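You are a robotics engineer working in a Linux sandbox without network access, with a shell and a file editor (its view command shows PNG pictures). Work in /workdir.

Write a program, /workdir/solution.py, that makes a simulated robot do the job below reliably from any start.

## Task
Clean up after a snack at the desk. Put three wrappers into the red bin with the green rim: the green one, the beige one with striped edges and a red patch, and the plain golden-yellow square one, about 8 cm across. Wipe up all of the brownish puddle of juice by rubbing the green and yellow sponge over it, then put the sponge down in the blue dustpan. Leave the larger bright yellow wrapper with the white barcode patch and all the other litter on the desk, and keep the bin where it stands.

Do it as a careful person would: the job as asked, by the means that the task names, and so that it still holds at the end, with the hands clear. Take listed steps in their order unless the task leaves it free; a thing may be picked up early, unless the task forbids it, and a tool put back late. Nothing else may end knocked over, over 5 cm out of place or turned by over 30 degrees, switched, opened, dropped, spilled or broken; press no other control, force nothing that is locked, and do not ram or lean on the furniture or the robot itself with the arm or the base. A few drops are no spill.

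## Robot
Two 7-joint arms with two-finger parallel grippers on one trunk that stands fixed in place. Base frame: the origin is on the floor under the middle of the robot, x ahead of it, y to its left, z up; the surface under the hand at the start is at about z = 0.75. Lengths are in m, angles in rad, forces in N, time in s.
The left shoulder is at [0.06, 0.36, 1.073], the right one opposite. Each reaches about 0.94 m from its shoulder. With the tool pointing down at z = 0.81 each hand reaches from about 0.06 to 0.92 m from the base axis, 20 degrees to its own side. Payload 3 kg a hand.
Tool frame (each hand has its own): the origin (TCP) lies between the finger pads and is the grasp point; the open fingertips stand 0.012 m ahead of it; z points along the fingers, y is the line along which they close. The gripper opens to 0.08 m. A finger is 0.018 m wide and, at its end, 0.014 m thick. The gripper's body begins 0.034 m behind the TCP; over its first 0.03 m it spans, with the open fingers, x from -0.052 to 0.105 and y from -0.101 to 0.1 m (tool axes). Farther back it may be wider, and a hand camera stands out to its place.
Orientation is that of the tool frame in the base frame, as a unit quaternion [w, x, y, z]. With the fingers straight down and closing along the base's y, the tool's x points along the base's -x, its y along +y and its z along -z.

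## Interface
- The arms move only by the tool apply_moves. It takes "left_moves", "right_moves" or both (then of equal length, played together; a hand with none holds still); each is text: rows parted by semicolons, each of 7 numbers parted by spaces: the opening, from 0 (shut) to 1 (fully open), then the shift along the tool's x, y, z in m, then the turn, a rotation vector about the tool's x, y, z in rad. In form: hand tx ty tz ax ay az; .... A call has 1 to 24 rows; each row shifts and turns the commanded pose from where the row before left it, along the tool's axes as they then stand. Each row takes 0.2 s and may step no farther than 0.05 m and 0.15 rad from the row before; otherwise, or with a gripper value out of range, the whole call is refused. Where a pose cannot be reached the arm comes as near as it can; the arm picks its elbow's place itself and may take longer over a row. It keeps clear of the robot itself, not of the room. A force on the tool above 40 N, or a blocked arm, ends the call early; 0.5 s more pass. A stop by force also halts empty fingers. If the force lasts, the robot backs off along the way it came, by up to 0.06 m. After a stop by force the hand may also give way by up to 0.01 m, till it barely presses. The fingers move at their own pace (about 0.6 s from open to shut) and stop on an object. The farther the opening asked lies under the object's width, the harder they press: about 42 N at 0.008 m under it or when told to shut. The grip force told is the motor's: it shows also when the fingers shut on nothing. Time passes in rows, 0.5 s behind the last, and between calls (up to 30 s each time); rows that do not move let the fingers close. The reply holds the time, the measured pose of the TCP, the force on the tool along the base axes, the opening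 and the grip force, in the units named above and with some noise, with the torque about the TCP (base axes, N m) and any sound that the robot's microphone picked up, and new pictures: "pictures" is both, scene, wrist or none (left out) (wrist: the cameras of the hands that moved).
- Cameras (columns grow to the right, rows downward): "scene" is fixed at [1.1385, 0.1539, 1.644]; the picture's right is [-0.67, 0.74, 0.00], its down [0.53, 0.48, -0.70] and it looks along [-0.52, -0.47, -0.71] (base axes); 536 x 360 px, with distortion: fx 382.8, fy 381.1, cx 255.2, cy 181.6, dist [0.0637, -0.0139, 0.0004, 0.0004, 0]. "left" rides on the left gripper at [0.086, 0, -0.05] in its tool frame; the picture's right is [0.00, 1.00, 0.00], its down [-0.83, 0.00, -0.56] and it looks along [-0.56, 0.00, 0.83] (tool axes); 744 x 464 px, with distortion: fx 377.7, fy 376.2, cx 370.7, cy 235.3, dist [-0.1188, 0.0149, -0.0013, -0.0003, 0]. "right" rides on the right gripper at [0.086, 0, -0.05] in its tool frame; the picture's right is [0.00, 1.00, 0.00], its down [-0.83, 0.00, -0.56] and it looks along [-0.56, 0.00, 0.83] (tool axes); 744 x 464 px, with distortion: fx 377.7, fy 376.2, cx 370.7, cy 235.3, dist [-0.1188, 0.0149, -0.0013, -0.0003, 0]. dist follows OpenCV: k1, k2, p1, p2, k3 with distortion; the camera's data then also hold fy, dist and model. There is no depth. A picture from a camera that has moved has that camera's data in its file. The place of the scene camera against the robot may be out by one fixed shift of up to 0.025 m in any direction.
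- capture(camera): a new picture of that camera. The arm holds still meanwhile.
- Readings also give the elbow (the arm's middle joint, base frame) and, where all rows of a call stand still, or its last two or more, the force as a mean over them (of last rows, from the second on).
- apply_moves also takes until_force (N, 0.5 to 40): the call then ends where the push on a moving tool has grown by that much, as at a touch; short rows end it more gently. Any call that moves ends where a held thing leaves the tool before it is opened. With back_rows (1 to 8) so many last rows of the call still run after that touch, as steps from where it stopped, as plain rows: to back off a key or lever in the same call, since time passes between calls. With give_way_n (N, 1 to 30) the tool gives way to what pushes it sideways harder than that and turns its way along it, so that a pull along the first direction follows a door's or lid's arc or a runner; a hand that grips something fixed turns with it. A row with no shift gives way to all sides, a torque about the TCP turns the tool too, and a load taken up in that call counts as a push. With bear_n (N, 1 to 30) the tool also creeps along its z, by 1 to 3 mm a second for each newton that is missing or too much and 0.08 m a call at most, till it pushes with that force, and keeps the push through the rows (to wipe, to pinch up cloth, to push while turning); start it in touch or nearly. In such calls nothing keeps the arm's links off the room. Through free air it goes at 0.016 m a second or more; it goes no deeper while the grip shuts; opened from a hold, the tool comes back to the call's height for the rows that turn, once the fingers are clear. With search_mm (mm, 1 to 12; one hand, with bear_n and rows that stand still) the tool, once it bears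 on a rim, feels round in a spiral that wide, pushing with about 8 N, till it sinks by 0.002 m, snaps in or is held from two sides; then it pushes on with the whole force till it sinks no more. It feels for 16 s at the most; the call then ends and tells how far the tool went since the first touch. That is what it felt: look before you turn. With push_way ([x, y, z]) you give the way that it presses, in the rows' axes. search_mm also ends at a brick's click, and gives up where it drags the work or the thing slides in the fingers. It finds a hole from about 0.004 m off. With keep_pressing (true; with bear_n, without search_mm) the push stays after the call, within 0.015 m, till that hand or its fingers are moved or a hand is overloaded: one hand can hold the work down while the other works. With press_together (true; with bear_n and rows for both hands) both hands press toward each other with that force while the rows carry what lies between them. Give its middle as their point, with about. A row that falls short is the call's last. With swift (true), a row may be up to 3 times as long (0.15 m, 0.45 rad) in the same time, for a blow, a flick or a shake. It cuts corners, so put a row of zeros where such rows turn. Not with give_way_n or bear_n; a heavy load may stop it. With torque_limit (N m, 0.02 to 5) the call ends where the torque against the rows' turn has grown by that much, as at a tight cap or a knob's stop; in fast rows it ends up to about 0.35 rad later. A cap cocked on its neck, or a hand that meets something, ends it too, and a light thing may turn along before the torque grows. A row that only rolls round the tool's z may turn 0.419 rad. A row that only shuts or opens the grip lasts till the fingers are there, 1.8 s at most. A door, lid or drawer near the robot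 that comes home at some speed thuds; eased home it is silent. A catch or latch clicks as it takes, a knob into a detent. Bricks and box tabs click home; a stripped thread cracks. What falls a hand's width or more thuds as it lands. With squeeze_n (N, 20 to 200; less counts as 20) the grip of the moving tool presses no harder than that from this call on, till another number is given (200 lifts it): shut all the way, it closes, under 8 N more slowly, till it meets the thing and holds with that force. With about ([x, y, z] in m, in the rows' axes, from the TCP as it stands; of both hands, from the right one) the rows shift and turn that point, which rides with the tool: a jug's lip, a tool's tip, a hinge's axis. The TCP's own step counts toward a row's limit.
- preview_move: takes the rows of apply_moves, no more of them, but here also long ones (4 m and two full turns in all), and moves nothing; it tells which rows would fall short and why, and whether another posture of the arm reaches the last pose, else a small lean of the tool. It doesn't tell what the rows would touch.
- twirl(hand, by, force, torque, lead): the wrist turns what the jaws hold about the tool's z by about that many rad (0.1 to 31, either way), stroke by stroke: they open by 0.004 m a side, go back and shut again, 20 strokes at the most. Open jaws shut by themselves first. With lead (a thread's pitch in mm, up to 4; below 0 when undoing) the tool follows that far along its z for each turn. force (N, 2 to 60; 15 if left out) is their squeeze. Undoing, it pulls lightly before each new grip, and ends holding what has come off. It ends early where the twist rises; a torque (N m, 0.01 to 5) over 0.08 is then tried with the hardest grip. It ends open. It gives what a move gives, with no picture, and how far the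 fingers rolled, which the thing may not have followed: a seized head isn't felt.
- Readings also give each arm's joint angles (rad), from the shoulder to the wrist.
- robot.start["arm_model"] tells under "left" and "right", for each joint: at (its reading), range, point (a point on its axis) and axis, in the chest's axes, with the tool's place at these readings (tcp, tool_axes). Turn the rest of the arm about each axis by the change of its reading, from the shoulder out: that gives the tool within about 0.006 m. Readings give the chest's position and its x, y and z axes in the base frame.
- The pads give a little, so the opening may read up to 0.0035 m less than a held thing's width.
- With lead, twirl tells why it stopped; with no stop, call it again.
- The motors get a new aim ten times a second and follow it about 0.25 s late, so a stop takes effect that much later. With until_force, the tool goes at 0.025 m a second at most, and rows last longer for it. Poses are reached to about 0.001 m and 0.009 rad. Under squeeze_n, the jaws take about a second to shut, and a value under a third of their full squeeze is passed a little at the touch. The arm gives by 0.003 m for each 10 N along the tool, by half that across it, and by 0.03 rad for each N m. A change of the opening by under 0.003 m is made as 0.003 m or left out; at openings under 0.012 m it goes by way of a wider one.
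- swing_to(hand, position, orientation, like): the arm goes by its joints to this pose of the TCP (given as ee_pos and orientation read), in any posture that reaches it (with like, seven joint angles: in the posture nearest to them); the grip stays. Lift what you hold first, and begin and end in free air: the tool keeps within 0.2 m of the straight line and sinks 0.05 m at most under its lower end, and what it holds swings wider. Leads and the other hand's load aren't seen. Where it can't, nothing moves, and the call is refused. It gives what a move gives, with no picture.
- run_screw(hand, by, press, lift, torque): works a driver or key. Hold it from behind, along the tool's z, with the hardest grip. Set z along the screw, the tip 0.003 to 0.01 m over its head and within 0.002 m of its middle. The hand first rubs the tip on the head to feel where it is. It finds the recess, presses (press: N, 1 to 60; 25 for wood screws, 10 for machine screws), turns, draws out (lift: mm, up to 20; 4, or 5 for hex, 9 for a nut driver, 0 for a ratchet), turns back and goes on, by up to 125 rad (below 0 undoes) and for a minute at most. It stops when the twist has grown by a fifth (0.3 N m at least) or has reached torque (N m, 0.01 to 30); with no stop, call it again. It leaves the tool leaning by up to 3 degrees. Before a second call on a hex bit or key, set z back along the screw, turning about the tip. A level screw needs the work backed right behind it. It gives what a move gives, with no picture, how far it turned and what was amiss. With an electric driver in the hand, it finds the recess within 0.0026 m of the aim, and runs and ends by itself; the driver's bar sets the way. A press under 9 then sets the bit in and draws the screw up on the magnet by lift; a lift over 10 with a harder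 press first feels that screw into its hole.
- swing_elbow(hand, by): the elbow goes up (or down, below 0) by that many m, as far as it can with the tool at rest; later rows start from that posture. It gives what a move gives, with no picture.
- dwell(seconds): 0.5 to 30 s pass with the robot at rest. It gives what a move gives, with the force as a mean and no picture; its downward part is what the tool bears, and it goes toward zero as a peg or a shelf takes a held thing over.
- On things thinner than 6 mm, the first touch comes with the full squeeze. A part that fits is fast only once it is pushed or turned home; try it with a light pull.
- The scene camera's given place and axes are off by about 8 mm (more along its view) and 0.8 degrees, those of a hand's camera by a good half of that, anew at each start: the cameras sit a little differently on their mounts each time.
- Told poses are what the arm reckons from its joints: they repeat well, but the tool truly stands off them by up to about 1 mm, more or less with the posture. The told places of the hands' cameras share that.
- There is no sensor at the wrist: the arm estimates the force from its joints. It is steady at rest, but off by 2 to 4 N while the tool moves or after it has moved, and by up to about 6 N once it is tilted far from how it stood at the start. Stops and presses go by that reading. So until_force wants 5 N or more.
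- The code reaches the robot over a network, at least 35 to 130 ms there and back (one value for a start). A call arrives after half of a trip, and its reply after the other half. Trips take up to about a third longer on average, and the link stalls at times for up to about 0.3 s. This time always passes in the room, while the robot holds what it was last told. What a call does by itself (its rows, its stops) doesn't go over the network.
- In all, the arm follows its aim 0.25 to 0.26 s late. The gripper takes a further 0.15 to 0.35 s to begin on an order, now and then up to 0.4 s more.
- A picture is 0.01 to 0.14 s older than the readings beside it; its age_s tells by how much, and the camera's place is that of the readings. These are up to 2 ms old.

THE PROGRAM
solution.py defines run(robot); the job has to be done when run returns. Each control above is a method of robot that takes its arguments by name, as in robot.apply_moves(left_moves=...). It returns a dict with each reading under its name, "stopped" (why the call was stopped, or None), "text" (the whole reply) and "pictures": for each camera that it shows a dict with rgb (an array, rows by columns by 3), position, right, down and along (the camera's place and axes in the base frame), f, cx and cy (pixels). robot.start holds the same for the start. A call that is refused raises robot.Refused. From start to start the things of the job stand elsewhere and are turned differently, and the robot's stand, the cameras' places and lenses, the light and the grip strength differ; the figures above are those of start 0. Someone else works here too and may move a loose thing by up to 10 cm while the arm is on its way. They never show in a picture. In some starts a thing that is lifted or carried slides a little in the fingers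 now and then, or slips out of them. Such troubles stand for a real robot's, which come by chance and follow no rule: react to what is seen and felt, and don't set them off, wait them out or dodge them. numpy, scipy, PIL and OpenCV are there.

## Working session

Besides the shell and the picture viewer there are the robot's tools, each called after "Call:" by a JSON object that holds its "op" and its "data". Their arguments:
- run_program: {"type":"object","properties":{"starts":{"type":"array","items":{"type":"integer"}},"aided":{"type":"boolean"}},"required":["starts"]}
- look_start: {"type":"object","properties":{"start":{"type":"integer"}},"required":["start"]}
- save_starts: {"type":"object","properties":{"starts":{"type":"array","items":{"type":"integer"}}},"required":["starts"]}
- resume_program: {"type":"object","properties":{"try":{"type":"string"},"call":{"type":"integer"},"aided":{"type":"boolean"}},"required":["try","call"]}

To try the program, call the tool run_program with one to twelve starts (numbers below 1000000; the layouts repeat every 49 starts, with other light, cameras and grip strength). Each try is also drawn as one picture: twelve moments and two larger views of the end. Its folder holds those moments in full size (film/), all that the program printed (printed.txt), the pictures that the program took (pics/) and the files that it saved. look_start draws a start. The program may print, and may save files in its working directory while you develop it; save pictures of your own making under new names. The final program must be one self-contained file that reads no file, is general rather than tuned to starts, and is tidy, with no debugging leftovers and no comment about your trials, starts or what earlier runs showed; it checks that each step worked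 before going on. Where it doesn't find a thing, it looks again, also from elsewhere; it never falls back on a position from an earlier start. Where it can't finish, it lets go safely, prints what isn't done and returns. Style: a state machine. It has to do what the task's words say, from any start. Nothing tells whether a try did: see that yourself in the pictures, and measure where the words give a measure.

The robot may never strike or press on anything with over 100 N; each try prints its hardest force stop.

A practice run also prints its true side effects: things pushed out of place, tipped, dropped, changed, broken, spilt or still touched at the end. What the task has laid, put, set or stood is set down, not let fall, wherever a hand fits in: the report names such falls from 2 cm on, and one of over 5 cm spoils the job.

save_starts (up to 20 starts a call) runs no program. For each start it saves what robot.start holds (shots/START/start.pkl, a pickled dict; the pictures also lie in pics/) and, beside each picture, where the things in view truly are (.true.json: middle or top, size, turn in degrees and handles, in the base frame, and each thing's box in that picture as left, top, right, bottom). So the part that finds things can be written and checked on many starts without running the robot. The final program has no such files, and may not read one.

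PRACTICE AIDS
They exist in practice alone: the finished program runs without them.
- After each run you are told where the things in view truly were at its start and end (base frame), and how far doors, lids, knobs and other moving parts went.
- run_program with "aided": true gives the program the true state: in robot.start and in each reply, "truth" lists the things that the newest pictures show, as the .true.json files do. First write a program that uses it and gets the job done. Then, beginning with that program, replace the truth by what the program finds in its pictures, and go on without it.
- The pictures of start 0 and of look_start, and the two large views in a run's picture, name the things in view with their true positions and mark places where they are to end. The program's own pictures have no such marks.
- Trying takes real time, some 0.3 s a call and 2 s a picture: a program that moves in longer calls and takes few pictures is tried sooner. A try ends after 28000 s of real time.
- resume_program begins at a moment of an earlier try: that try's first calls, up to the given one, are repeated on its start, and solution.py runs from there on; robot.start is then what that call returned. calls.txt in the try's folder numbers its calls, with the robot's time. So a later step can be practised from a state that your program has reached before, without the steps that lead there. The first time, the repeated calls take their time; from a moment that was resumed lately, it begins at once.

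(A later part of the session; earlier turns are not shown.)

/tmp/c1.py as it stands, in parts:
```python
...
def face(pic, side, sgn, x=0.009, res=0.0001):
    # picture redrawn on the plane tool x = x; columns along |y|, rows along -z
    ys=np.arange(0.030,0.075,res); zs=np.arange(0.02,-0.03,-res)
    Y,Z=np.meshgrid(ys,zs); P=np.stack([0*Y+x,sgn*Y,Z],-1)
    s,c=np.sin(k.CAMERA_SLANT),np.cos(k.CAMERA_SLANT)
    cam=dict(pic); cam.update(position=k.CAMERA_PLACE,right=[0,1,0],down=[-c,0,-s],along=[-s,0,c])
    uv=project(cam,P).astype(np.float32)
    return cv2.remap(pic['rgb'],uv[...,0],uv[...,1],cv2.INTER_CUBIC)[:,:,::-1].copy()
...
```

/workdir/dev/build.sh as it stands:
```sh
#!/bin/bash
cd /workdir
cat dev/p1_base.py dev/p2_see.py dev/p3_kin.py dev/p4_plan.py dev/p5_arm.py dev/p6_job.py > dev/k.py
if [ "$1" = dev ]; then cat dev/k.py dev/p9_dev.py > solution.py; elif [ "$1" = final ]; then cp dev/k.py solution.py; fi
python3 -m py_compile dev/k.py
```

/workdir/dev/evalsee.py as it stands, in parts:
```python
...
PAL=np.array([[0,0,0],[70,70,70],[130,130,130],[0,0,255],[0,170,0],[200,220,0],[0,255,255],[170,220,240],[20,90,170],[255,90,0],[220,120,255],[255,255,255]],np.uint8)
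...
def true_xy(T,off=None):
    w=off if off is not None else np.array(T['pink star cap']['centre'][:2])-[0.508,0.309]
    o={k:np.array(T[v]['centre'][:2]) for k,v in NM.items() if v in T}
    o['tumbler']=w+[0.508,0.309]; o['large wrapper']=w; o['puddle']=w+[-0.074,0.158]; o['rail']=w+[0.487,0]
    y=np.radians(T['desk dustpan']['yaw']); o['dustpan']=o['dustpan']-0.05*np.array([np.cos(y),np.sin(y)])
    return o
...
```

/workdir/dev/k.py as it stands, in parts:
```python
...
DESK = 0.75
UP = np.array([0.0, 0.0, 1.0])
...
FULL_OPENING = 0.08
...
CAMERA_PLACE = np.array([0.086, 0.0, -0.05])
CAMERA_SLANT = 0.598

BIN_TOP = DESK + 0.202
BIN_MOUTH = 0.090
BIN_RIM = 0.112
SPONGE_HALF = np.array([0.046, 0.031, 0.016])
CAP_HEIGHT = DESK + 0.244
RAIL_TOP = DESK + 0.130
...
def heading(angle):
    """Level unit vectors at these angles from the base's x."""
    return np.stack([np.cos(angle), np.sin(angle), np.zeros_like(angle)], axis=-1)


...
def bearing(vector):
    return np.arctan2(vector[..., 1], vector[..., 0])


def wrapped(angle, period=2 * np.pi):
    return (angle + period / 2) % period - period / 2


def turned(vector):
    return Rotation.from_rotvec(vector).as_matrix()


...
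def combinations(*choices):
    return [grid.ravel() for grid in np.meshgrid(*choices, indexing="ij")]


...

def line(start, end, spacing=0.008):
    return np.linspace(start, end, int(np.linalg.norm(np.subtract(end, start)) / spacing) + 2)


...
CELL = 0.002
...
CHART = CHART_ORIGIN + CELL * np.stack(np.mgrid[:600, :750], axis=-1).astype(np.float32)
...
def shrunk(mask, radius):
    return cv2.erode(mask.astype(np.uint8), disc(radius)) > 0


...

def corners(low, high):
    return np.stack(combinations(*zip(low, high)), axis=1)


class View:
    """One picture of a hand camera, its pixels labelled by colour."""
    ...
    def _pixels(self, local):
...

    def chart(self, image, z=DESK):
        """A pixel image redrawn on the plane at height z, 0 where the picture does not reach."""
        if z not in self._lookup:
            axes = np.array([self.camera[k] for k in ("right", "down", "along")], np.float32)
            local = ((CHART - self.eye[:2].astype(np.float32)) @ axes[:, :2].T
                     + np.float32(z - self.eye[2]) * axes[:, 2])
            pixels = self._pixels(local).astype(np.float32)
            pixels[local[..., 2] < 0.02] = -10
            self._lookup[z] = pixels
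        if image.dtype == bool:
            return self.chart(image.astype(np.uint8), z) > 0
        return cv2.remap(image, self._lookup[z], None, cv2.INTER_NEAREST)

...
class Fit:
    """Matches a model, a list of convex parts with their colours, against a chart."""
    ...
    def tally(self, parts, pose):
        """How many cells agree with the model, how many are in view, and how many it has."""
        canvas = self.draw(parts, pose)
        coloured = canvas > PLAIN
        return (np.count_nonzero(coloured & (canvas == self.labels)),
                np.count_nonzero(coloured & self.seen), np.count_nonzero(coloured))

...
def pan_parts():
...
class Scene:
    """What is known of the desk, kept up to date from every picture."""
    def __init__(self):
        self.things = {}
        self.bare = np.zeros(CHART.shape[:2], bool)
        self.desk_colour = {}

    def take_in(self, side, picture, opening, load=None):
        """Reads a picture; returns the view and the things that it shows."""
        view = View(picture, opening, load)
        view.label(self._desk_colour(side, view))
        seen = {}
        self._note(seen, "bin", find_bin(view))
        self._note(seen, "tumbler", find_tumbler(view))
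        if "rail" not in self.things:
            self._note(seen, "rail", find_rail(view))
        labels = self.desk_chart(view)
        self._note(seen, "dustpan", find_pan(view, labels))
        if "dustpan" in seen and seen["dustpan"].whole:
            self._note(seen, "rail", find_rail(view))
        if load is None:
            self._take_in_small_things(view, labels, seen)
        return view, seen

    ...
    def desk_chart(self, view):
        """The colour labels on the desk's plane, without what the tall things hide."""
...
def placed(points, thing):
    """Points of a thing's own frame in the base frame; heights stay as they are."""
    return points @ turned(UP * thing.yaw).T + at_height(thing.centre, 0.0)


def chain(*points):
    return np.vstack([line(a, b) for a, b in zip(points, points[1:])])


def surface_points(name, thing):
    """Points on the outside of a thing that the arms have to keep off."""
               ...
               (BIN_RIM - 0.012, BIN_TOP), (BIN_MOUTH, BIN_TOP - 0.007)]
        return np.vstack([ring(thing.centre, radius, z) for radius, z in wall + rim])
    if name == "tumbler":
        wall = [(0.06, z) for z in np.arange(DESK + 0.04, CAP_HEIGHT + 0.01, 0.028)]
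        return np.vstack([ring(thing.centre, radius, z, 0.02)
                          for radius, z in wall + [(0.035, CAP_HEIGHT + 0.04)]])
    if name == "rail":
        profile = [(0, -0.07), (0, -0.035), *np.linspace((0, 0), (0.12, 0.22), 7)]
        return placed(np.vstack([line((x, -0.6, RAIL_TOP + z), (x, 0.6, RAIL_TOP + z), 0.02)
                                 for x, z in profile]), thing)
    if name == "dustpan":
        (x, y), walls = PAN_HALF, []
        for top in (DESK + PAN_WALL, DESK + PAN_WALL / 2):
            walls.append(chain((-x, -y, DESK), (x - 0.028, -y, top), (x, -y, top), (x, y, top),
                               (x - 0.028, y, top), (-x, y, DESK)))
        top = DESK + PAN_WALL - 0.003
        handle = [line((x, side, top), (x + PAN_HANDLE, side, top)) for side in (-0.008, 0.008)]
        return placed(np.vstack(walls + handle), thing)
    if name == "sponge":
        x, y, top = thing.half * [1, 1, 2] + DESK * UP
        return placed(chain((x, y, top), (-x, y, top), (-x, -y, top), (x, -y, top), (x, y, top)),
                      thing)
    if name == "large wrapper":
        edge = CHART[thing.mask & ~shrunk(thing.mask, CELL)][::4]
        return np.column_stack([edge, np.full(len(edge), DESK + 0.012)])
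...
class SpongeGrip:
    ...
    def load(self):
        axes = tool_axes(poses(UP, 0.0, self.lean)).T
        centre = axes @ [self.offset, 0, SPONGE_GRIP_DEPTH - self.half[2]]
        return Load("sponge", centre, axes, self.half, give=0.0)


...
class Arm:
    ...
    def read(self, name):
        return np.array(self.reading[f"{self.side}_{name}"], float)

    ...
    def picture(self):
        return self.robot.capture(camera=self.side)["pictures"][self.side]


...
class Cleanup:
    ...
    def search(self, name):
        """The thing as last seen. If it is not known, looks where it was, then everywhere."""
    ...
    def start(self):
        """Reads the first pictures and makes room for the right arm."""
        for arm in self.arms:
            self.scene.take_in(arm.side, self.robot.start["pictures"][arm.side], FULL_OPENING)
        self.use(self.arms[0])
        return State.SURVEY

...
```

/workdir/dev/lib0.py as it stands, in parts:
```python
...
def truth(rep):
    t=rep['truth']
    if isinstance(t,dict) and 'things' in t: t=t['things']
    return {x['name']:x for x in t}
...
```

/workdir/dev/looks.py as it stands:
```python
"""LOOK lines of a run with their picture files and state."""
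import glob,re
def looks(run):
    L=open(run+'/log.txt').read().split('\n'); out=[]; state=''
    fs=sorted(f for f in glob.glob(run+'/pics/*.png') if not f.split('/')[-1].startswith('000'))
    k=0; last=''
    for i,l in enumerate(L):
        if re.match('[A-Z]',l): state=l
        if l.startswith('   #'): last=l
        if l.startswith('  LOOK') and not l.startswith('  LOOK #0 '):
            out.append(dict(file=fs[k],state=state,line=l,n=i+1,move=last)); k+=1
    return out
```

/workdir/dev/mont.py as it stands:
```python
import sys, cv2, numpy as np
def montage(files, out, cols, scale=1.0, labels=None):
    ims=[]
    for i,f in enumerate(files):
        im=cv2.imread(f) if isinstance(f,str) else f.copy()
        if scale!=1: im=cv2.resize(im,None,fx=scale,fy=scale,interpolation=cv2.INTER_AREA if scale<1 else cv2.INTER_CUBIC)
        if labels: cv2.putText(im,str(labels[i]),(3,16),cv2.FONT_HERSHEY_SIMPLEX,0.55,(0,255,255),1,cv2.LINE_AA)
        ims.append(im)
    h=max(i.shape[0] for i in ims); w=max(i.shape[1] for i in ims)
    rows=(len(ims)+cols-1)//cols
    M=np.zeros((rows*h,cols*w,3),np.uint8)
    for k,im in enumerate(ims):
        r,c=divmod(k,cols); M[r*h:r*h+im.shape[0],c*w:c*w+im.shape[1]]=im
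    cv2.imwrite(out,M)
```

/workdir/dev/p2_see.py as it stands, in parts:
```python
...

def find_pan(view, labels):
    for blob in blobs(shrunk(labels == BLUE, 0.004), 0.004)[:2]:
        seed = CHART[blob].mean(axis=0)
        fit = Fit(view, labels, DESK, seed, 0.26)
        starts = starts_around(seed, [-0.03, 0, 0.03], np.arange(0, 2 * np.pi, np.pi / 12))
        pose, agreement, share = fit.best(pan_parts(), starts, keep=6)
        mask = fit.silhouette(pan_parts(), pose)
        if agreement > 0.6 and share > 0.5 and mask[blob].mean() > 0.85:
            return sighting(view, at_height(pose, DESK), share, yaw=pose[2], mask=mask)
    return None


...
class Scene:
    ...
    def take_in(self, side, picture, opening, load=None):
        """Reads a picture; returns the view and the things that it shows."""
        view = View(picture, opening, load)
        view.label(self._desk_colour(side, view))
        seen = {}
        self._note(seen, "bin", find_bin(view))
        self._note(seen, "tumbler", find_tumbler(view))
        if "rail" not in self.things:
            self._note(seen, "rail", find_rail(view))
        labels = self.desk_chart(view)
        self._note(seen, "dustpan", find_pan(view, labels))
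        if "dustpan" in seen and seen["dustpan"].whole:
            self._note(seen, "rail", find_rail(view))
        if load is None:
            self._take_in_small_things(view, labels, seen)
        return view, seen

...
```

View /workdir/view/a.png

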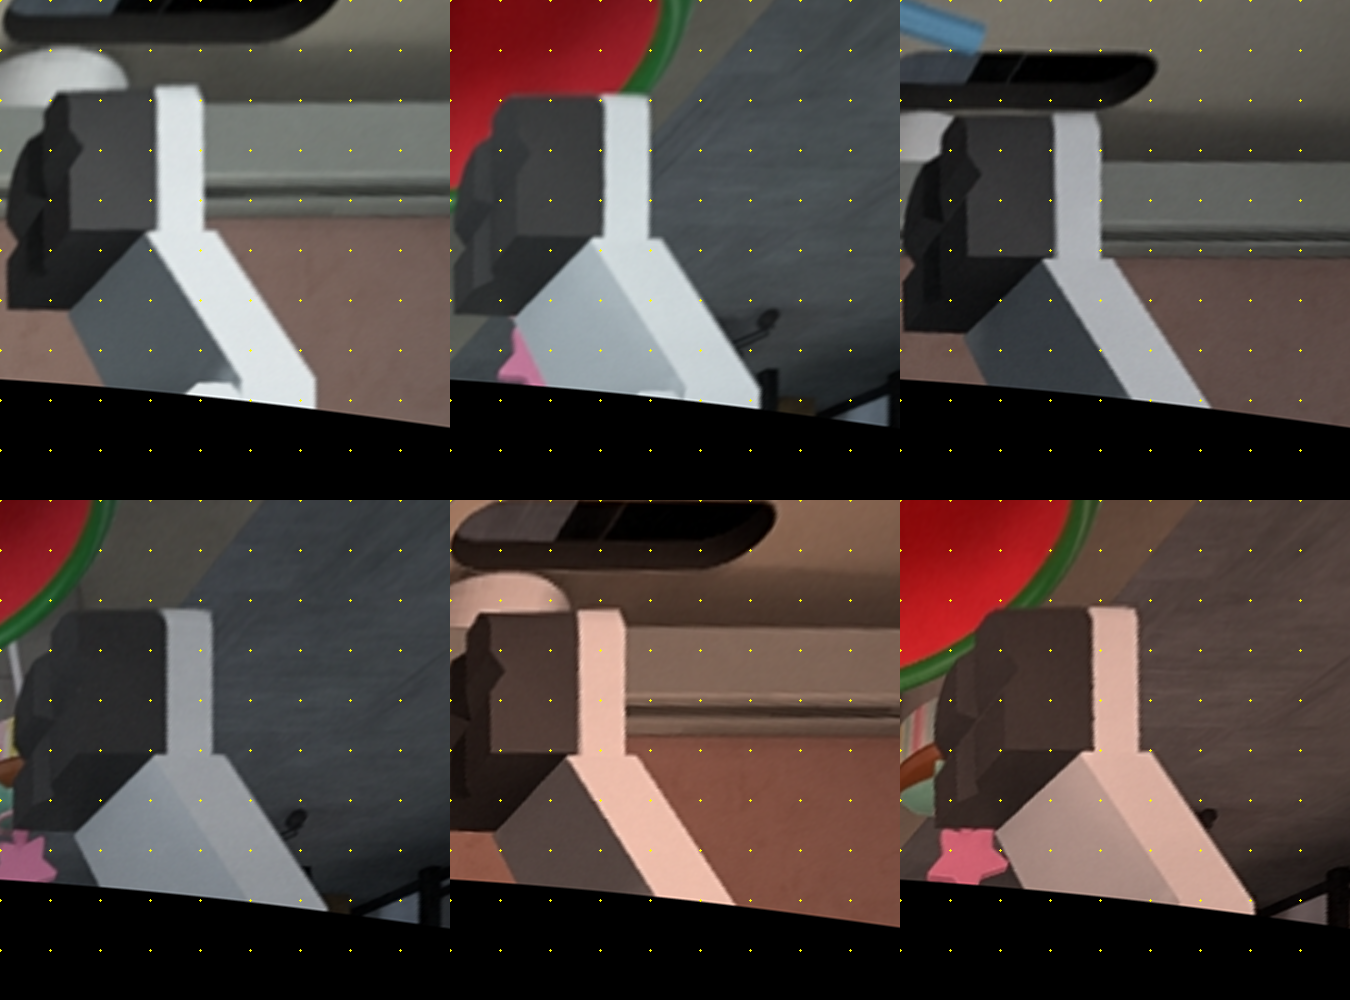

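```bash
cd /workdir; cat dev/evalsee.py; cat > /tmp/c2.py <<'E'
import sys; sys.path.insert(0,'dev')
import numpy as np, cv2, pickle, glob, time
import k
from scipy import ndimage
BAND=np.array([(46,-3),(46,11.5),(50.5,11.5),(50.5,-3),(52,-3),(61,-17),(54,-17),(45,-3)])/1000
def samples(band):
    pts=[];nor=[]
    for a,b in zip(band,np.roll(band,-1,0)):
        d=b-a; L=np.linalg.norm(d)
        if L<0.004 or (abs(d[1])<1e-6 and a[1]<-0.01): continue
        n=max(int(L/0.0015),3)
        for t in (np.arange(n)+0.5)/n: pts.append(a+t*d); nor.append(np.array([d[1],-d[0]])/L)
    return np.array(pts),np.array(nor)
def shift(pic,band=BAND,x=0.009):
    v=k.View(pic,0.08)
    g=np.log(v.rgb.mean(axis=2))
    p,n=samples(band)
    s,c=np.sin(k.CAMERA_SLANT),np.cos(k.CAMERA_SLANT)
    T=np.array([[0,1,0],[-c,0,-s],[-s,0,c]])
    best=np.zeros(3)
    for step,gap,N in ((0.0015,0.0012,8),(0.0004,0.0005,5)):
        q=np.stack([p+gap*n,p-gap*n])
        P=np.concatenate([np.stack([0*q[...,0]+x,sg*q[...,0],q[...,1]],-1) for sg in (-1,1)],1)
        L=(P-k.CAMERA_PLACE)@T.T
        S=best+np.stack(k.combinations(*[step*np.arange(-N,N+1)]*3),1)
        uv=v._pixels(L[None]-S[:,None,None])
        val=ndimage.map_coordinates(g,[uv[...,1],uv[...,0]],order=1,mode='nearest')
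        sc=np.clip(val[:,0]-val[:,1],-0.3,0.8).mean(1)
        best=S[sc.argmax()]
    return best,sc.max()
if __name__=='__main__':
    out=[]
    for f in sorted(glob.glob('shots/*/start.pkl')):
        st=pickle.load(open(f,'rb'))
        for side in ('left','right'):
            t=time.time(); b,sc=shift(st['pictures'][side]); out.append([*b*1000,sc,side=='left',int(f.split('/')[1])])
    out=np.array(out); np.save('/tmp/sh.npy',out); print(time.time()-t)
    for s in (0,1):
        o=out[out[:,4]==s]; print(o.mean(0).round(2),o.std(0).round(2),o.min(0).round(2),o.max(0).round(2))
    print(out[np.argsort(out[:,3])[:8]].round(2))
E
python3 /tmp/c2.py
```

```text
import sys,glob,os,json,time,pickle; sys.path.insert(0,'dev')
os.system('dev/build.sh')
from cam import load; from mont import montage; from k import *
PAL=np.array([[0,0,0],[70,70,70],[130,130,130],[0,0,255],[0,170,0],[200,220,0],[0,255,255],[170,220,240],[20,90,170],[255,90,0],[220,120,255],[255,255,255]],np.uint8)
NM={'bin':'red bin','sponge':'sponge','green wrapper':'pea snack wrapper','golden wrapper':'toffee wrapper','beige wrapper':'cake wrapper','dustpan':'desk dustpan','tumbler':'pink star cap'}
def true_xy(T,off=None):
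    w=off if off is not None else np.array(T['pink star cap']['centre'][:2])-[0.508,0.309]
    o={k:np.array(T[v]['centre'][:2]) for k,v in NM.items() if v in T}
    o['tumbler']=w+[0.508,0.309]; o['large wrapper']=w; o['puddle']=w+[-0.074,0.158]; o['rail']=w+[0.487,0]
    y=np.radians(T['desk dustpan']['yaw']); o['dustpan']=o['dustpan']-0.05*np.array([np.cos(y),np.sin(y)])
    return o
if __name__=='__main__':
  err={}; ims=[]
  for r in sorted(glob.glob('runs/010_*')):
    T=json.load(open(r+'/truth.json')); X=true_xy(T); sc=Scene(); line_=r[-3:]
    for f in sorted(glob.glob(r+'/pics/*right.png')):
        t=time.time(); v,seen=sc.take_in('right',load(f),0.08); dt=time.time()-t
        line_+=' |'
        for n,s in seen.items():
            e=s.centre[:2]-X[n]
            if n=='rail': e[1]=s.yaw/10
            if n=='dustpan':
                y=np.radians(T['desk dustpan']['yaw']); e=np.array([[np.cos(y),np.sin(y)],[-np.sin(y),np.cos(y)]])@e
                if abs(wrapped(s.yaw-y))>0.1: line_+='PANYAW'
            err.setdefault(n,[]).append(e); line_+=' %s%.0f'%(n[:3],1000*np.linalg.norm(e))
        if r[-3:] in sys.argv[1:]: ims.append(PAL[v.labels])
    print(line_,'%.1fs'%dt)
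  for n,e in err.items(): print(n,len(e),(np.mean(e,0)*1000).round(1),(np.std(e,0)*1000).round(1))
  if ims: montage(ims,'view/a.png',5,0.52)
0.08281803131103516
[-1.800000e-01  9.800000e-01  6.750000e+00  5.600000e-01  0.000000e+00
  4.598236e+04] [3.1000000e+00 2.8900000e+00 4.6200000e+00 9.0000000e-02 0.0000000e+00
 1.0394485e+05] [-10.5   -7.9   -2.6    0.22   0.     0.  ] [7.10000e+00 7.10000e+00 1.40000e+01 6.60000e-01 0.00000e+00 3.00059e+05]
[-5.500000e-01  8.600000e-01  6.420000e+00  5.400000e-01  1.000000e+00
  4.598236e+04] [2.9900000e+00 2.9600000e+00 4.2900000e+00 8.0000000e-02 0.0000000e+00
 1.0394485e+05] [-12.   -8.6  -3.    0.2   1.    0. ] [6.40000e+00 6.40000e+00 1.40000e+01 6.40000e-01 1.00000e+00 3.00059e+05]
[[-1.20000e+01 -4.90000e+00  5.90000e+00  2.00000e-01  1.00000e+00
   2.00310e+04]
 [-1.13000e+01 -5.20000e+00  2.90000e+00  2.10000e-01  1.00000e+00
   1.00000e+01]
 [-1.05000e+01 -6.40000e+00  1.10000e+00  2.20000e-01  0.00000e+00
   1.00400e+03]
 [-9.40000e+00 -7.90000e+00  1.50000e+00  2.20000e-01  0.00000e+00
   3.00050e+05]
 [-3.40000e+00 -8.60000e+00  1.04000e+01  2.40000e-01  1.00000e+00
   4.70000e+01]
 [-4.00000e-01  3.00000e+00  1.10000e+01  2.50000e-01  0.00000e+00
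   3.00057e+05]
 [-6.80000e+00 -6.10000e+00  1.25000e+01  2.50000e-01  0.00000e+00
   1.01500e+03]
 [-6.00000e+00 -1.90000e+00  1.20000e+01  2.60000e-01  1.00000e+00
   0.00000e+00]]
```

```bash
cd /workdir; cat > /tmp/c3.py <<'E'
import sys; sys.path.insert(0,'dev'); sys.path.insert(0,'/tmp')
import numpy as np, cv2, pickle, glob
import k
from c2 import *
from c1 import face
from mont import montage
np.set_printoptions(suppress=True,linewidth=150)
B=np.array([(49.3,-3.7),(49.3,11.7),(54,11.7),(54,-3.7),(55.6,-3.7),(64.5,-18),(57,-18),(48.2,-3.7)])/1000
s,c=np.sin(k.CAMERA_SLANT),np.cos(k.CAMERA_SLANT); T=np.array([[0,1,0],[-c,0,-s],[-s,0,c]])
out=[];acc=[]
P0=k.CAMERA_PLACE.copy()
for f in sorted(glob.glob('shots/*/start.pkl')):
    st=pickle.load(open(f,'rb'))
    for side in ('left','right'):
        k.CAMERA_PLACE=P0
        b,sc=shift(st['pictures'][side],B); out.append([*b*1000,sc,side=='left',int(f.split('/')[1])])
        k.CAMERA_PLACE=P0+b@T
        if sc>0.4: acc.append([face(st['pictures'][side],side,g) for g in (-1,1)])
out=np.array(out)
for s in (0,1):
    o=out[out[:,4]==s]; print(o.mean(0).round(2)[:4],o.std(0).round(2)[:4],o.min(0).round(2)[:4],o.max(0).round(2)[:4])
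print(out[np.argsort(out[:,3])[:8]].round(2))
ims=list(np.mean(acc,0).astype(np.uint8))
for im in ims: cv2.polylines(im,[np.int32(np.c_[(B[:,0]-0.03)*1e4,(0.02-B[:,1])*1e4])],True,(0,0,255),1)
montage(ims,'view/a.png',2)
E
python3 /tmp/c3.py
```

```text
[ 0.08 -0.83  1.26  0.56] [2.96 2.86 5.59 0.05] [-7.1  -8.6  -9.7   0.41] [ 7.9   5.2  14.    0.66]
[-0.33 -1.09  0.84  0.53] [2.86 2.99 5.12 0.05] [-7.5  -9.4  -9.8   0.24] [ 7.1   4.5  14.    0.62]
[[   -7.1     -3.7      9.7      0.24     1.   20031.  ]
 [    1.5     -7.5     13.2      0.37     1.      47.  ]
 [   -1.5     -4.2     14.       0.41     0.    1015.  ]
 [   -3.4     -3.8      8.3      0.41     1.      42.  ]
 [   -7.5     -3.       9.1      0.41     1.      41.  ]
 [   -3.4     -8.6      3.4      0.42     0.      19.  ]
 [    1.1      2.6      4.5      0.43     1.     702.  ]
 [   -0.4     -2.6      9.4      0.43     1.      38.  ]]
```

View /workdir/view/a.png

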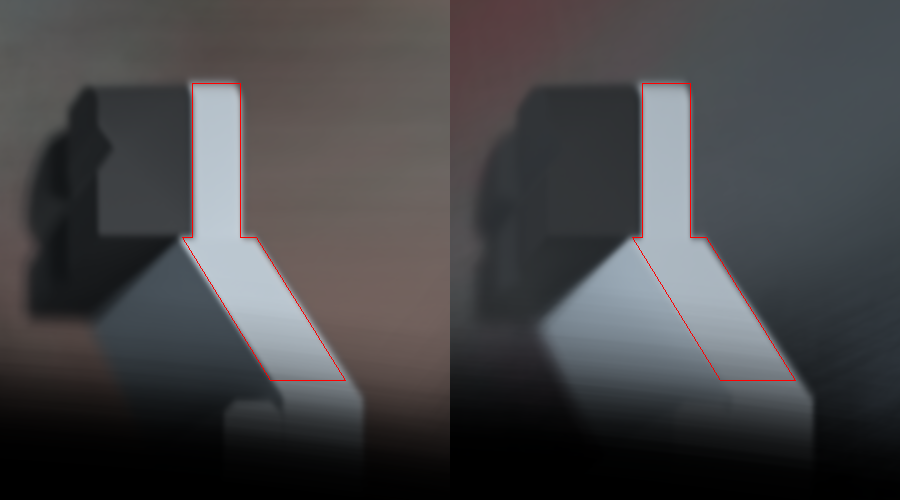

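```bash
cd /workdir; mkdir -p dev/old2; cp dev/p*.py dev/old2/; python3 - <<'E'
import re
p='dev/p1_base.py'; s=open(p).read()
s=s.replace('''def line(start, end, spacing=0.008):
    return np.linspace(start, end, int(np.linalg.norm(np.subtract(end, start)) / spacing) + 2)
''','''def chain(*points, spacing=0.008):
    """Points along the straight lines from each of the given points to the next."""
    return np.vstack([np.linspace(a, b, int(np.linalg.norm(np.subtract(b, a)) / spacing) + 2)
                      for a, b in zip(points, points[1:])])


def corners(low, high):
    return np.stack(combinations(*zip(low, high)), axis=1)
''')
s=s.replace('''CAMERA_SLANT = 0.598
''','''CAMERA_SLANT = 0.598
# The outline of the white side of a fully open finger, as y and z in the tool frame.
FINGER_OUTLINE = [(0.0395, -0.0123), (0.0493, -0.0026), (0.0493, 0.0117), (0.0540, 0.0117),
                  (0.0540, -0.0011), (0.0645, -0.0180)]
FINGER_SIDE = 0.009
''')
open(p,'w').write(s)

p='dev/p4_plan.py'; s=open(p).read()
s=s.replace('''def chain(*points):
    return np.vstack([line(a, b) for a, b in zip(points, points[1:])])


''','')
s=s.replace('''        return placed(np.vstack([line((x, -0.6, RAIL_TOP + z), (x, 0.6, RAIL_TOP + z), 0.02)
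                                 for x, z in profile]), thing)''','''        bars = [chain((x, -0.6, z), (x, 0.6, z), spacing=0.02) for x, z in profile]
        return placed(np.vstack(bars) + RAIL_TOP * UP, thing)''')
s=s.replace("handle = [line(","handle = [chain(")
open(p,'w').write(s)

p='dev/p2_see.py'; s=open(p).read()
a=s.index('def corners(low, high):'); b=s.index('    def chart(self, image')
s=s[:a]+'''def pixels_of(picture, local):
    """Where points, given in the camera's axes, lie in its picture."""
    k1, k2, p1, p2, k3 = (float(k) for k in picture["dist"])
    depth = np.maximum(local[..., 2], 1e-3)
    x, y = np.clip(local[..., 0] / depth, -2, 2), np.clip(local[..., 1] / depth, -2, 2)
    r2 = x * x + y * y
    scale = np.maximum(1 + r2 * (k1 + r2 * (k2 + r2 * k3)), 0.7)
    across = x * scale + 2 * p1 * x * y + p2 * (r2 + 2 * x * x)
    down = y * scale + p1 * (r2 + 2 * y * y) + 2 * p2 * x * y
    return np.stack([picture["cx"] + picture["f"] * across,
                     picture["cy"] + picture["fy"] * down], axis=-1)


def hand_pixels(picture, points, shift):
    """Where points of the tool frame lie in the picture of a camera `shift` off its told place."""
    sine, cosine = np.sin(CAMERA_SLANT), np.cos(CAMERA_SLANT)
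    axes = np.array([[0, 1, 0], [-cosine, 0, -sine], [-sine, 0, cosine]])
    return pixels_of(picture, (points - CAMERA_PLACE) @ axes.T - shift)


def find_camera_shift(picture):
    """How well the open fingers show, and how far they put the camera off its told place."""
    brightness = np.log(cv2.GaussianBlur(picture["rgb"].mean(axis=2), (0, 0), 0.8) + 1)
    outline = chain(*FINGER_OUTLINE, spacing=0.0015)
    inward = heading(bearing(np.gradient(outline, axis=0)) - np.pi / 2)[:, :2]
    shift = np.zeros(3)
    for step, count, gap in ((0.0015, 8, 0.0012), (0.0004, 5, 0.0005)):
        y, z = np.stack([outline + gap * inward, outline - gap * inward]).T
        points = np.vstack([np.stack([FINGER_SIDE + 0 * y, y * s, z], axis=-1) for s in (-1, 1)])
        offsets = step * np.arange(-count, count + 1)
        shifts = shift + np.stack(combinations(offsets, offsets, 1.6 * offsets), axis=1)
        columns, rows = hand_pixels(picture, points, shifts[:, None, None]).T
        inside, outside = ndimage.map_coordinates(brightness, [rows, columns], order=1,
                                                  mode="nearest")
        contrast = np.clip(inside - outside, -0.3, 0.8).mean(axis=0)
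        shift = shifts[contrast.argmax()]
    return contrast.max(), shift


class View:
    """One picture of a hand camera, its pixels labelled by colour."""

    def __init__(self, picture, shift, opening, load):
        self.picture = picture
        self.axes = np.array([picture[k] for k in ("right", "down", "along")], np.float32)
        self.eye = np.array(picture["position"], float) + shift @ self.axes
        self.rgb = cv2.GaussianBlur(picture["rgb"].astype(np.float32), (0, 0), 0.8) + 1
        self.free = self._free_of_hand(shift, opening, load)
        grey = self.rgb.mean(axis=2)
        spread = cv2.blur(grey ** 2, (9, 9)) - cv2.blur(grey, (9, 9)) ** 2
        self.smooth = spread < (0.05 * grey) ** 2 + 4
        self.hsv = self.labels = None
        self._lookup = {}

    def _free_of_hand(self, shift, opening, load):
        """The pixels that neither the fingers nor what they hold can cover."""
        inner = opening / 2 - 0.004
        shapes = [np.vstack([
            corners([-0.012, side * inner, -0.012], [0.012, side * (inner + 0.022), 0.015]),
            corners([-0.012, side * inner, -0.034], [0.012, side * (inner + 0.038), -0.015])])
            for side in (-1, 1)]
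        if load is not None:
            shapes.append(load.outline())
        free = np.ones(self.rgb.shape[:2], np.uint8)
        for shape in shapes:
            outline = hand_pixels(self.picture, shape, shift)
            cv2.fillConvexPoly(free, cv2.convexHull(outline.astype(np.int32)), 0)
        return free > 0

'''+s[b:]
s=s.replace('''            axes = np.array([self.camera[k] for k in ("right", "down", "along")], np.float32)
            local = ((CHART - self.eye[:2].astype(np.float32)) @ axes[:, :2].T
                     + np.float32(z - self.eye[2]) * axes[:, 2])
            pixels = self._pixels(local).astype(np.float32)''','''            local = ((CHART - self.eye[:2].astype(np.float32)) @ self.axes[:, :2].T
                     + np.float32(z - self.eye[2]) * self.axes[:, 2])
            pixels = pixels_of(self.picture, local).astype(np.float32)''')
s=s.replace('''        self.desk_colour = {}

''','''        self.desk_colour = {}
        self.camera_fits = {side: [(0.3, np.zeros(3))] for side in ("left", "right")}

''')
s=s.replace('''        view = View(picture, opening, load)
''','''        if opening > FULL_OPENING - 0.001:
            self.camera_fits[side].append(find_camera_shift(picture))
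        _, shift = max(self.camera_fits[side], key=lambda fit: fit[0])
        view = View(picture, shift, opening, load)
''')
open(p,'w').write(s)
E
dev/build.sh; python3 dev/evalsee.py | tail -9; cp dev/k.py /tmp/knew.py; sed 's/if opening > FULL_OPENING - 0.001:/if False:/' dev/k.py > /tmp/kold.py; mkdir -p /tmp/ko; cp /tmp/kold.py /tmp/ko/k.py; sed "s#sys.path.insert(0,'dev')#sys.path.insert(0,'dev'); sys.path.insert(0,'/tmp/ko')#" dev/evalsee.py > /tmp/ko/ev.py; python3 /tmp/ko/ev.py | tail -9
```

```text
rail 32 [-5.1 -0.1] [5.1 1.2]
dustpan 43 [-0.3  1.1] [ 9.1 10.6]
sponge 31 [-1.2 -1.4] [2.  2.1]
green wrapper 37 [-4.2 -3.1] [4.4 3.7]
large wrapper 23 [-2.7  4.6] [1.9 2. ]
golden wrapper 16 [-0.9 -4.5] [5.2 4.5]
beige wrapper 45 [-8.4 -0.4] [9.3 9.5]
puddle 22 [4.7 2. ] [2.5 1.9]
tumbler 1 [27.7 -5.7] [0. 0.]
rail 32 [-2.8 -0.2] [9.2 2.2]
dustpan 44 [-0.6 -0.6] [8.7 4.5]
sponge 30 [-1.4 -0.8] [3.2 3.5]
green wrapper 37 [-4.2 -2.3] [4.5 3.8]
large wrapper 23 [-3.1  4.4] [3.2 3.1]
golden wrapper 16 [-1.9 -3.4] [7.  7.7]
beige wrapper 45 [-8.2  0.5] [11.3  9.8]
puddle 22 [4.3 2.4] [3.9 2.9]
tumbler 1 [27.  -5.7] [0. 0.]
```

```bash
cd /workdir; python3 dev/evalsee.py | cut -c1-420
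```

```text
490 | bin2 rai5 dus5 spo0 gre10 lar4 gol5 bei15 pud6 | spo2 gre6 lar7 gol6 bei2 pud9 | bin4 dus2 rai1 | bin3 bei2 | bin0 dus3 rai1 bei13 0.5s
491 | bin1 rai1 dus2 spo1 gre10 lar4 bei7 pud5 | spo2 gre7 lar7 gol5 bei4 pud8 | bin4 dus1 rai1 | bin4 spo1 gre7 bei7 | bin2 dus6 spo2 gre8 bei9 0.5s
492 | bin3 tum28 rai7 dus6 spo3 gre8 lar5 bei2 pud8 | dus6 spo2 gre7 lar7 gol7 bei2 pud9 | bin3 dus2 rai3 | bin4 gre5 bei1 | bin2 dus1 rai1 gre8 bei18 0.5s
493 | bin3 rai5 dus5 spo3 gre6 lar4 bei10 pud6 | spo2 gre6 lar6 gol6 bei7 pud5 | bin4 dus3 rai5 | bin4 spo1 gre5 bei5 | bin3 dus8 rai9 spo2 bei6 0.5s
495 | bin5 rai9 dus7 spo3 gre6 lar6 bei34 pud5 | dus6 spo3 gre4 lar4 gol7 bei19 pud4 | bin5 dus5 rai5 | bin2 gre4 bei8 | bin2 dus7 spo2 bei14 0.5s
496 | bin4 rai7 dus8 spo3 gre9 lar7 gol11 bei13 pud3 | dus12 spo4 gre8 lar10 gol10 bei11 pud6 | bin4 dus3 rai7 | bin4PANYAW dus73 bei17 0.4s
497 | bin7 rai9 dus5 spo7 gre8 lar3 gol13 bei16 | spo6 gre7 lar5 gol11 bei36 pud3 | bin9 dus5 rai9 | bin3 gre2 bei9 | bin6 dus3 rai5 gre4 bei14 0.6s
498 | bin8 rai9 dus7 spo3 gre7 | dus8 spo5 gre9 lar6 gol8 bei8 pud2 | bin6 dus3 rai5 | bin4 bei8 | bin4 dus5 rai9 gre5 bei8 0.6s
500 | bin3 rai5 dus2 spo4 gre12 lar4 bei12 pud13 | spo2 gre8 lar5 gol8 bei7 pud6 | bin6 dus2 rai3 | bin2 bei6 | bin4 dus1 bei10 0.4s
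502 | bin7 rai11 dus9 spo5 gre10 lar6 gol10 bei11 pud3 |PANYAW dus46 spo4 gre10 lar8 gol7 bei35 pud4 | bin8 dus6 rai12 | bin6 spo1 gre7 bei6 | bin4 dus2 rai13 spo7 gre3 bei2 0.5s
504 | bin6 rai11 dus4 spo4 gre10 lar5 pud3 | dus1 spo3 gre7 lar6 gol5 bei20 pud5 | bin6 dus4 rai7 | bin4 bei10 | bin4 dus2 rai3 bei38 0.5s
506 | bin5 rai11 dus7 spo3 gre12 lar8 bei21 pud3 | dus6 spo3 gre12 lar8 gol6 bei24 pud4 | bin4 dus4 rai9 | bin6 gre9 bei7 | bin5 dus4 rai9 gre8 bei29 0.5s
bin 47 [-2.7 -1.4] [2.  2.7]
rail 32 [-5.1 -0.1] [5.1 1.2]
dustpan 43 [-0.3  1.1] [ 9.1 10.6]
sponge 31 [-1.2 -1.4] [2.  2.1]
green wrapper 37 [-4.2 -3.1] [4.4 3.7]
large wrapper 23 [-2.7  4.6] [1.9 2. ]
golden wrapper 16 [-0.9 -4.5] [5.2 4.5]
beige wrapper 45 [-8.4 -0.4] [9.3 9.5]
puddle 22 [4.7 2. ] [2.5 1.9]
tumbler 1 [27.7 -5.7] [0. 0.]
```

```bash
cd /workdir; cat > /tmp/c4.py <<'E'
import sys,glob,json; sys.path.insert(0,'dev')
from evalsee import *
ims=[]
for r,i in (('496',3),('502',1)):
    r='runs/010_start'+r; sc=Scene()
    T=json.load(open(r+'/truth.json')); X=true_xy(T)
    for j,f in enumerate(sorted(glob.glob(r+'/pics/*right.png'))[:i+1]):
        v,seen=sc.take_in('right',load(f),0.08)
    s=seen['dustpan']; print(s.doubt,s.whole,sc.things['dustpan'] is s)
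    L=sc.desk_chart(v); fit=Fit(v,L,DESK,s.centre,0.26)
    tp=np.r_[X['dustpan'],np.radians(T['desk dustpan']['yaw'])]
    print(fit.tally(pan_parts(),np.r_[s.centre[:2],s.yaw]),fit.tally(pan_parts(),tp),fit.best(pan_parts(),[tp]))
    im=PAL[L]; im[s.mask&~shrunk(s.mask,CELL)]=(255,255,255)
    ims+= [cv2.imread(f),im[100:564]]
montage(ims,'view/a.png',2,0.8)
E
python3 /tmp/c4.py
```

```text
0.021565127178583846 False True
(np.int64(4616), np.int64(5153), np.int64(7933)) (np.int64(4797), np.int64(5217), np.int64(10129)) (array([ 0.95237069, -0.21256575, -1.5843611 ]), np.float64(0.9428072896471501), np.float64(0.5161096657994797))
0.027009384444264747 False True
(np.int64(4442), np.int64(4745), np.int64(7469)) (np.int64(5338), np.int64(6310), np.int64(9254)) (array([ 0.80896529, -0.51371542, -1.64425912]), np.float64(0.9309340188517566), np.float64(0.6356209150326797))
```

View /workdir/view/a.png

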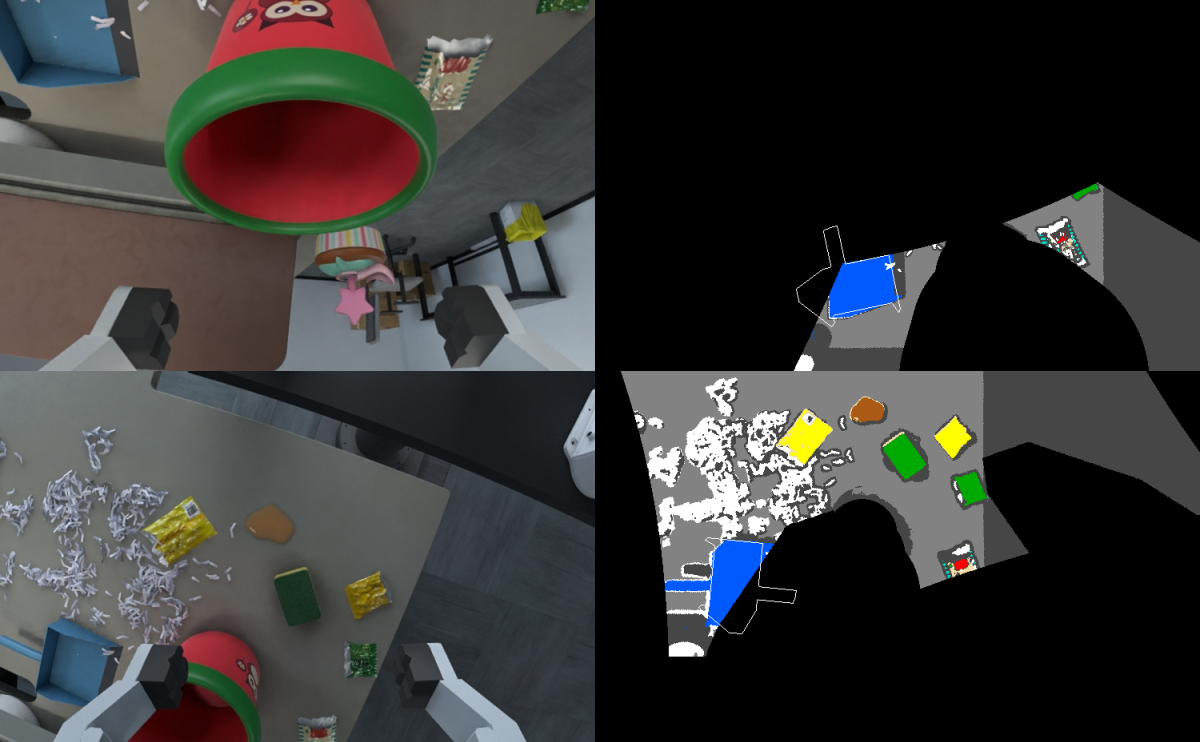

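```bash
cd /workdir; python3 - <<'E'
p='dev/p2_see.py'; s=open(p).read()
s=s.replace("def find_pan(view, labels):","def find_pan(view, labels, known):")
s=s.replace('''np.arange(0, 2 * np.pi, np.pi / 12))
''','''np.arange(0, 2 * np.pi, np.pi / 12))
        if known is not None:
            starts.append(np.r_[known.centre[:2], known.yaw])
''')
s=s.replace('find_pan(view, labels))','find_pan(view, labels, self.things.get("dustpan")))')
open(p,'w').write(s)
E
dev/build.sh; cat > /tmp/c5.py <<'E'
import sys,glob,json,re; sys.path.insert(0,'dev')
from evalsee import *
from looks import looks
np.set_printoptions(suppress=True,precision=1)
for r in sorted(glob.glob('runs/01[679]_*')):
    Ls=looks(r); H=[l for l in Ls if l['state'].startswith('TAKE_SPONGE') and 'sponge[' in l['line']]
    if not H: continue
    first=H[0]['state']; l=[h for h in H if h['state']==first][-1]
    side='right' if 'right' in l['file'] else 'left'
    tj=sorted(glob.glob(r+'/*.json'))
    sc=Scene()
    for f in glob.glob(r+'/pics/000_%s.png'%side): sc.take_in(side,load(f),0.08)
    v,seen=sc.take_in(side,load(l['file']),0.08)
    lay=int(r.split('start')[1])%49
    T=None
    for f in glob.glob('shots/%d/**/*.true.json'%lay,recursive=True):
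        t=json.load(open(f)); t=t['things'] if isinstance(t,dict) else t
        for x in t:
            if x['name']=='sponge': T=x
    s=seen['sponge']; e=(s.centre-T['centre'])@turned(UP*s.yaw)
    print(r[5:],1000*e[:2],'yaw %.2f'%wrapped(s.yaw-np.radians(T['yaw']),np.pi/2),re.search(r'sponge\[.*?\] e\d+',l['line'])[0][-3:],[(round(a,2),b*1000) for a,b in sc.camera_fits[side][1:]])
E
python3 /tmp/c5.py; grep -h "left the tool" runs/01[5-9]*/log.txt | sed 's/ q \[[^]]*\]//' | cut -c1-200 | head -20
```

```text
   #214 t435.2 r n2 [0.618 -0.199 0.776 1.633 0.093 -0.470] F [-2 -1 3] w0.0343 g6 clr -0/66/68 {'squeeze_n': 200} stopped in row 2: the held thing left the tool
   #216 t437.6 r n2 [0.618 -0.200 0.800 1.633 0.095 -0.469] F [-1 -2 -2] w0.0352 g4 clr 6/72/73  stopped in row 2: the held thing left the tool
   #211 t413.5 r n2 [0.500 -0.192 0.776 0.271 0.075 0.012] F [-0 -2 2] w0.0333 g9 clr 0/39/39 {'squeeze_n': 200} stopped in row 2: the held thing left the toolTraceback (most recent call last):
  File "/tmp/c5.py", line 21, in <module>
    print(r[5:],1000*e[:2],'yaw %.2f'%wrapped(s.yaw-np.radians(T['yaw']),np.pi/2),re.search(r'sponge\[.*?\] e\d+',l['line'])[0][-3:],[(round(a,2),b*1000) for a,b in sc.camera_fits[side][1:]])
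                                                               ~^^^^^^^
KeyError: 'yaw'
```

```bash
cd /workdir; cat > /tmp/c6.py <<'E'
import sys,glob,json,re; sys.path.insert(0,'dev')
from evalsee import *
from looks import looks
ims=[];lab=[]
for r in sorted(glob.glob('runs/019_*')):
    seenw=set()
    for l in looks(r):
        if l['state'].startswith('DISCARD') and l['state'].split()[1] not in seenw:
            seenw.add(l['state'].split()[1])
            p=load(l['file']); im=cv2.imread(l['file']); _,sh=find_camera_shift(load(r+'/pics/000_%s.png'%('right' if 'right' in l['file'] else 'left')))
            o=hand_pixels(p,corners([-0.045,-0.035,0.008],[0.045,0.035,0.035]),sh)
            cv2.polylines(im,[cv2.convexHull(o.astype(np.int32))],True,(255,255,0),2)
            ims.append(im); lab.append(r[-4:]+l['state'].split()[1])
print(len(ims))
montage(ims[:20],'view/a.png',5,0.42,lab)
E
python3 /tmp/c6.py
```

```text
36
```

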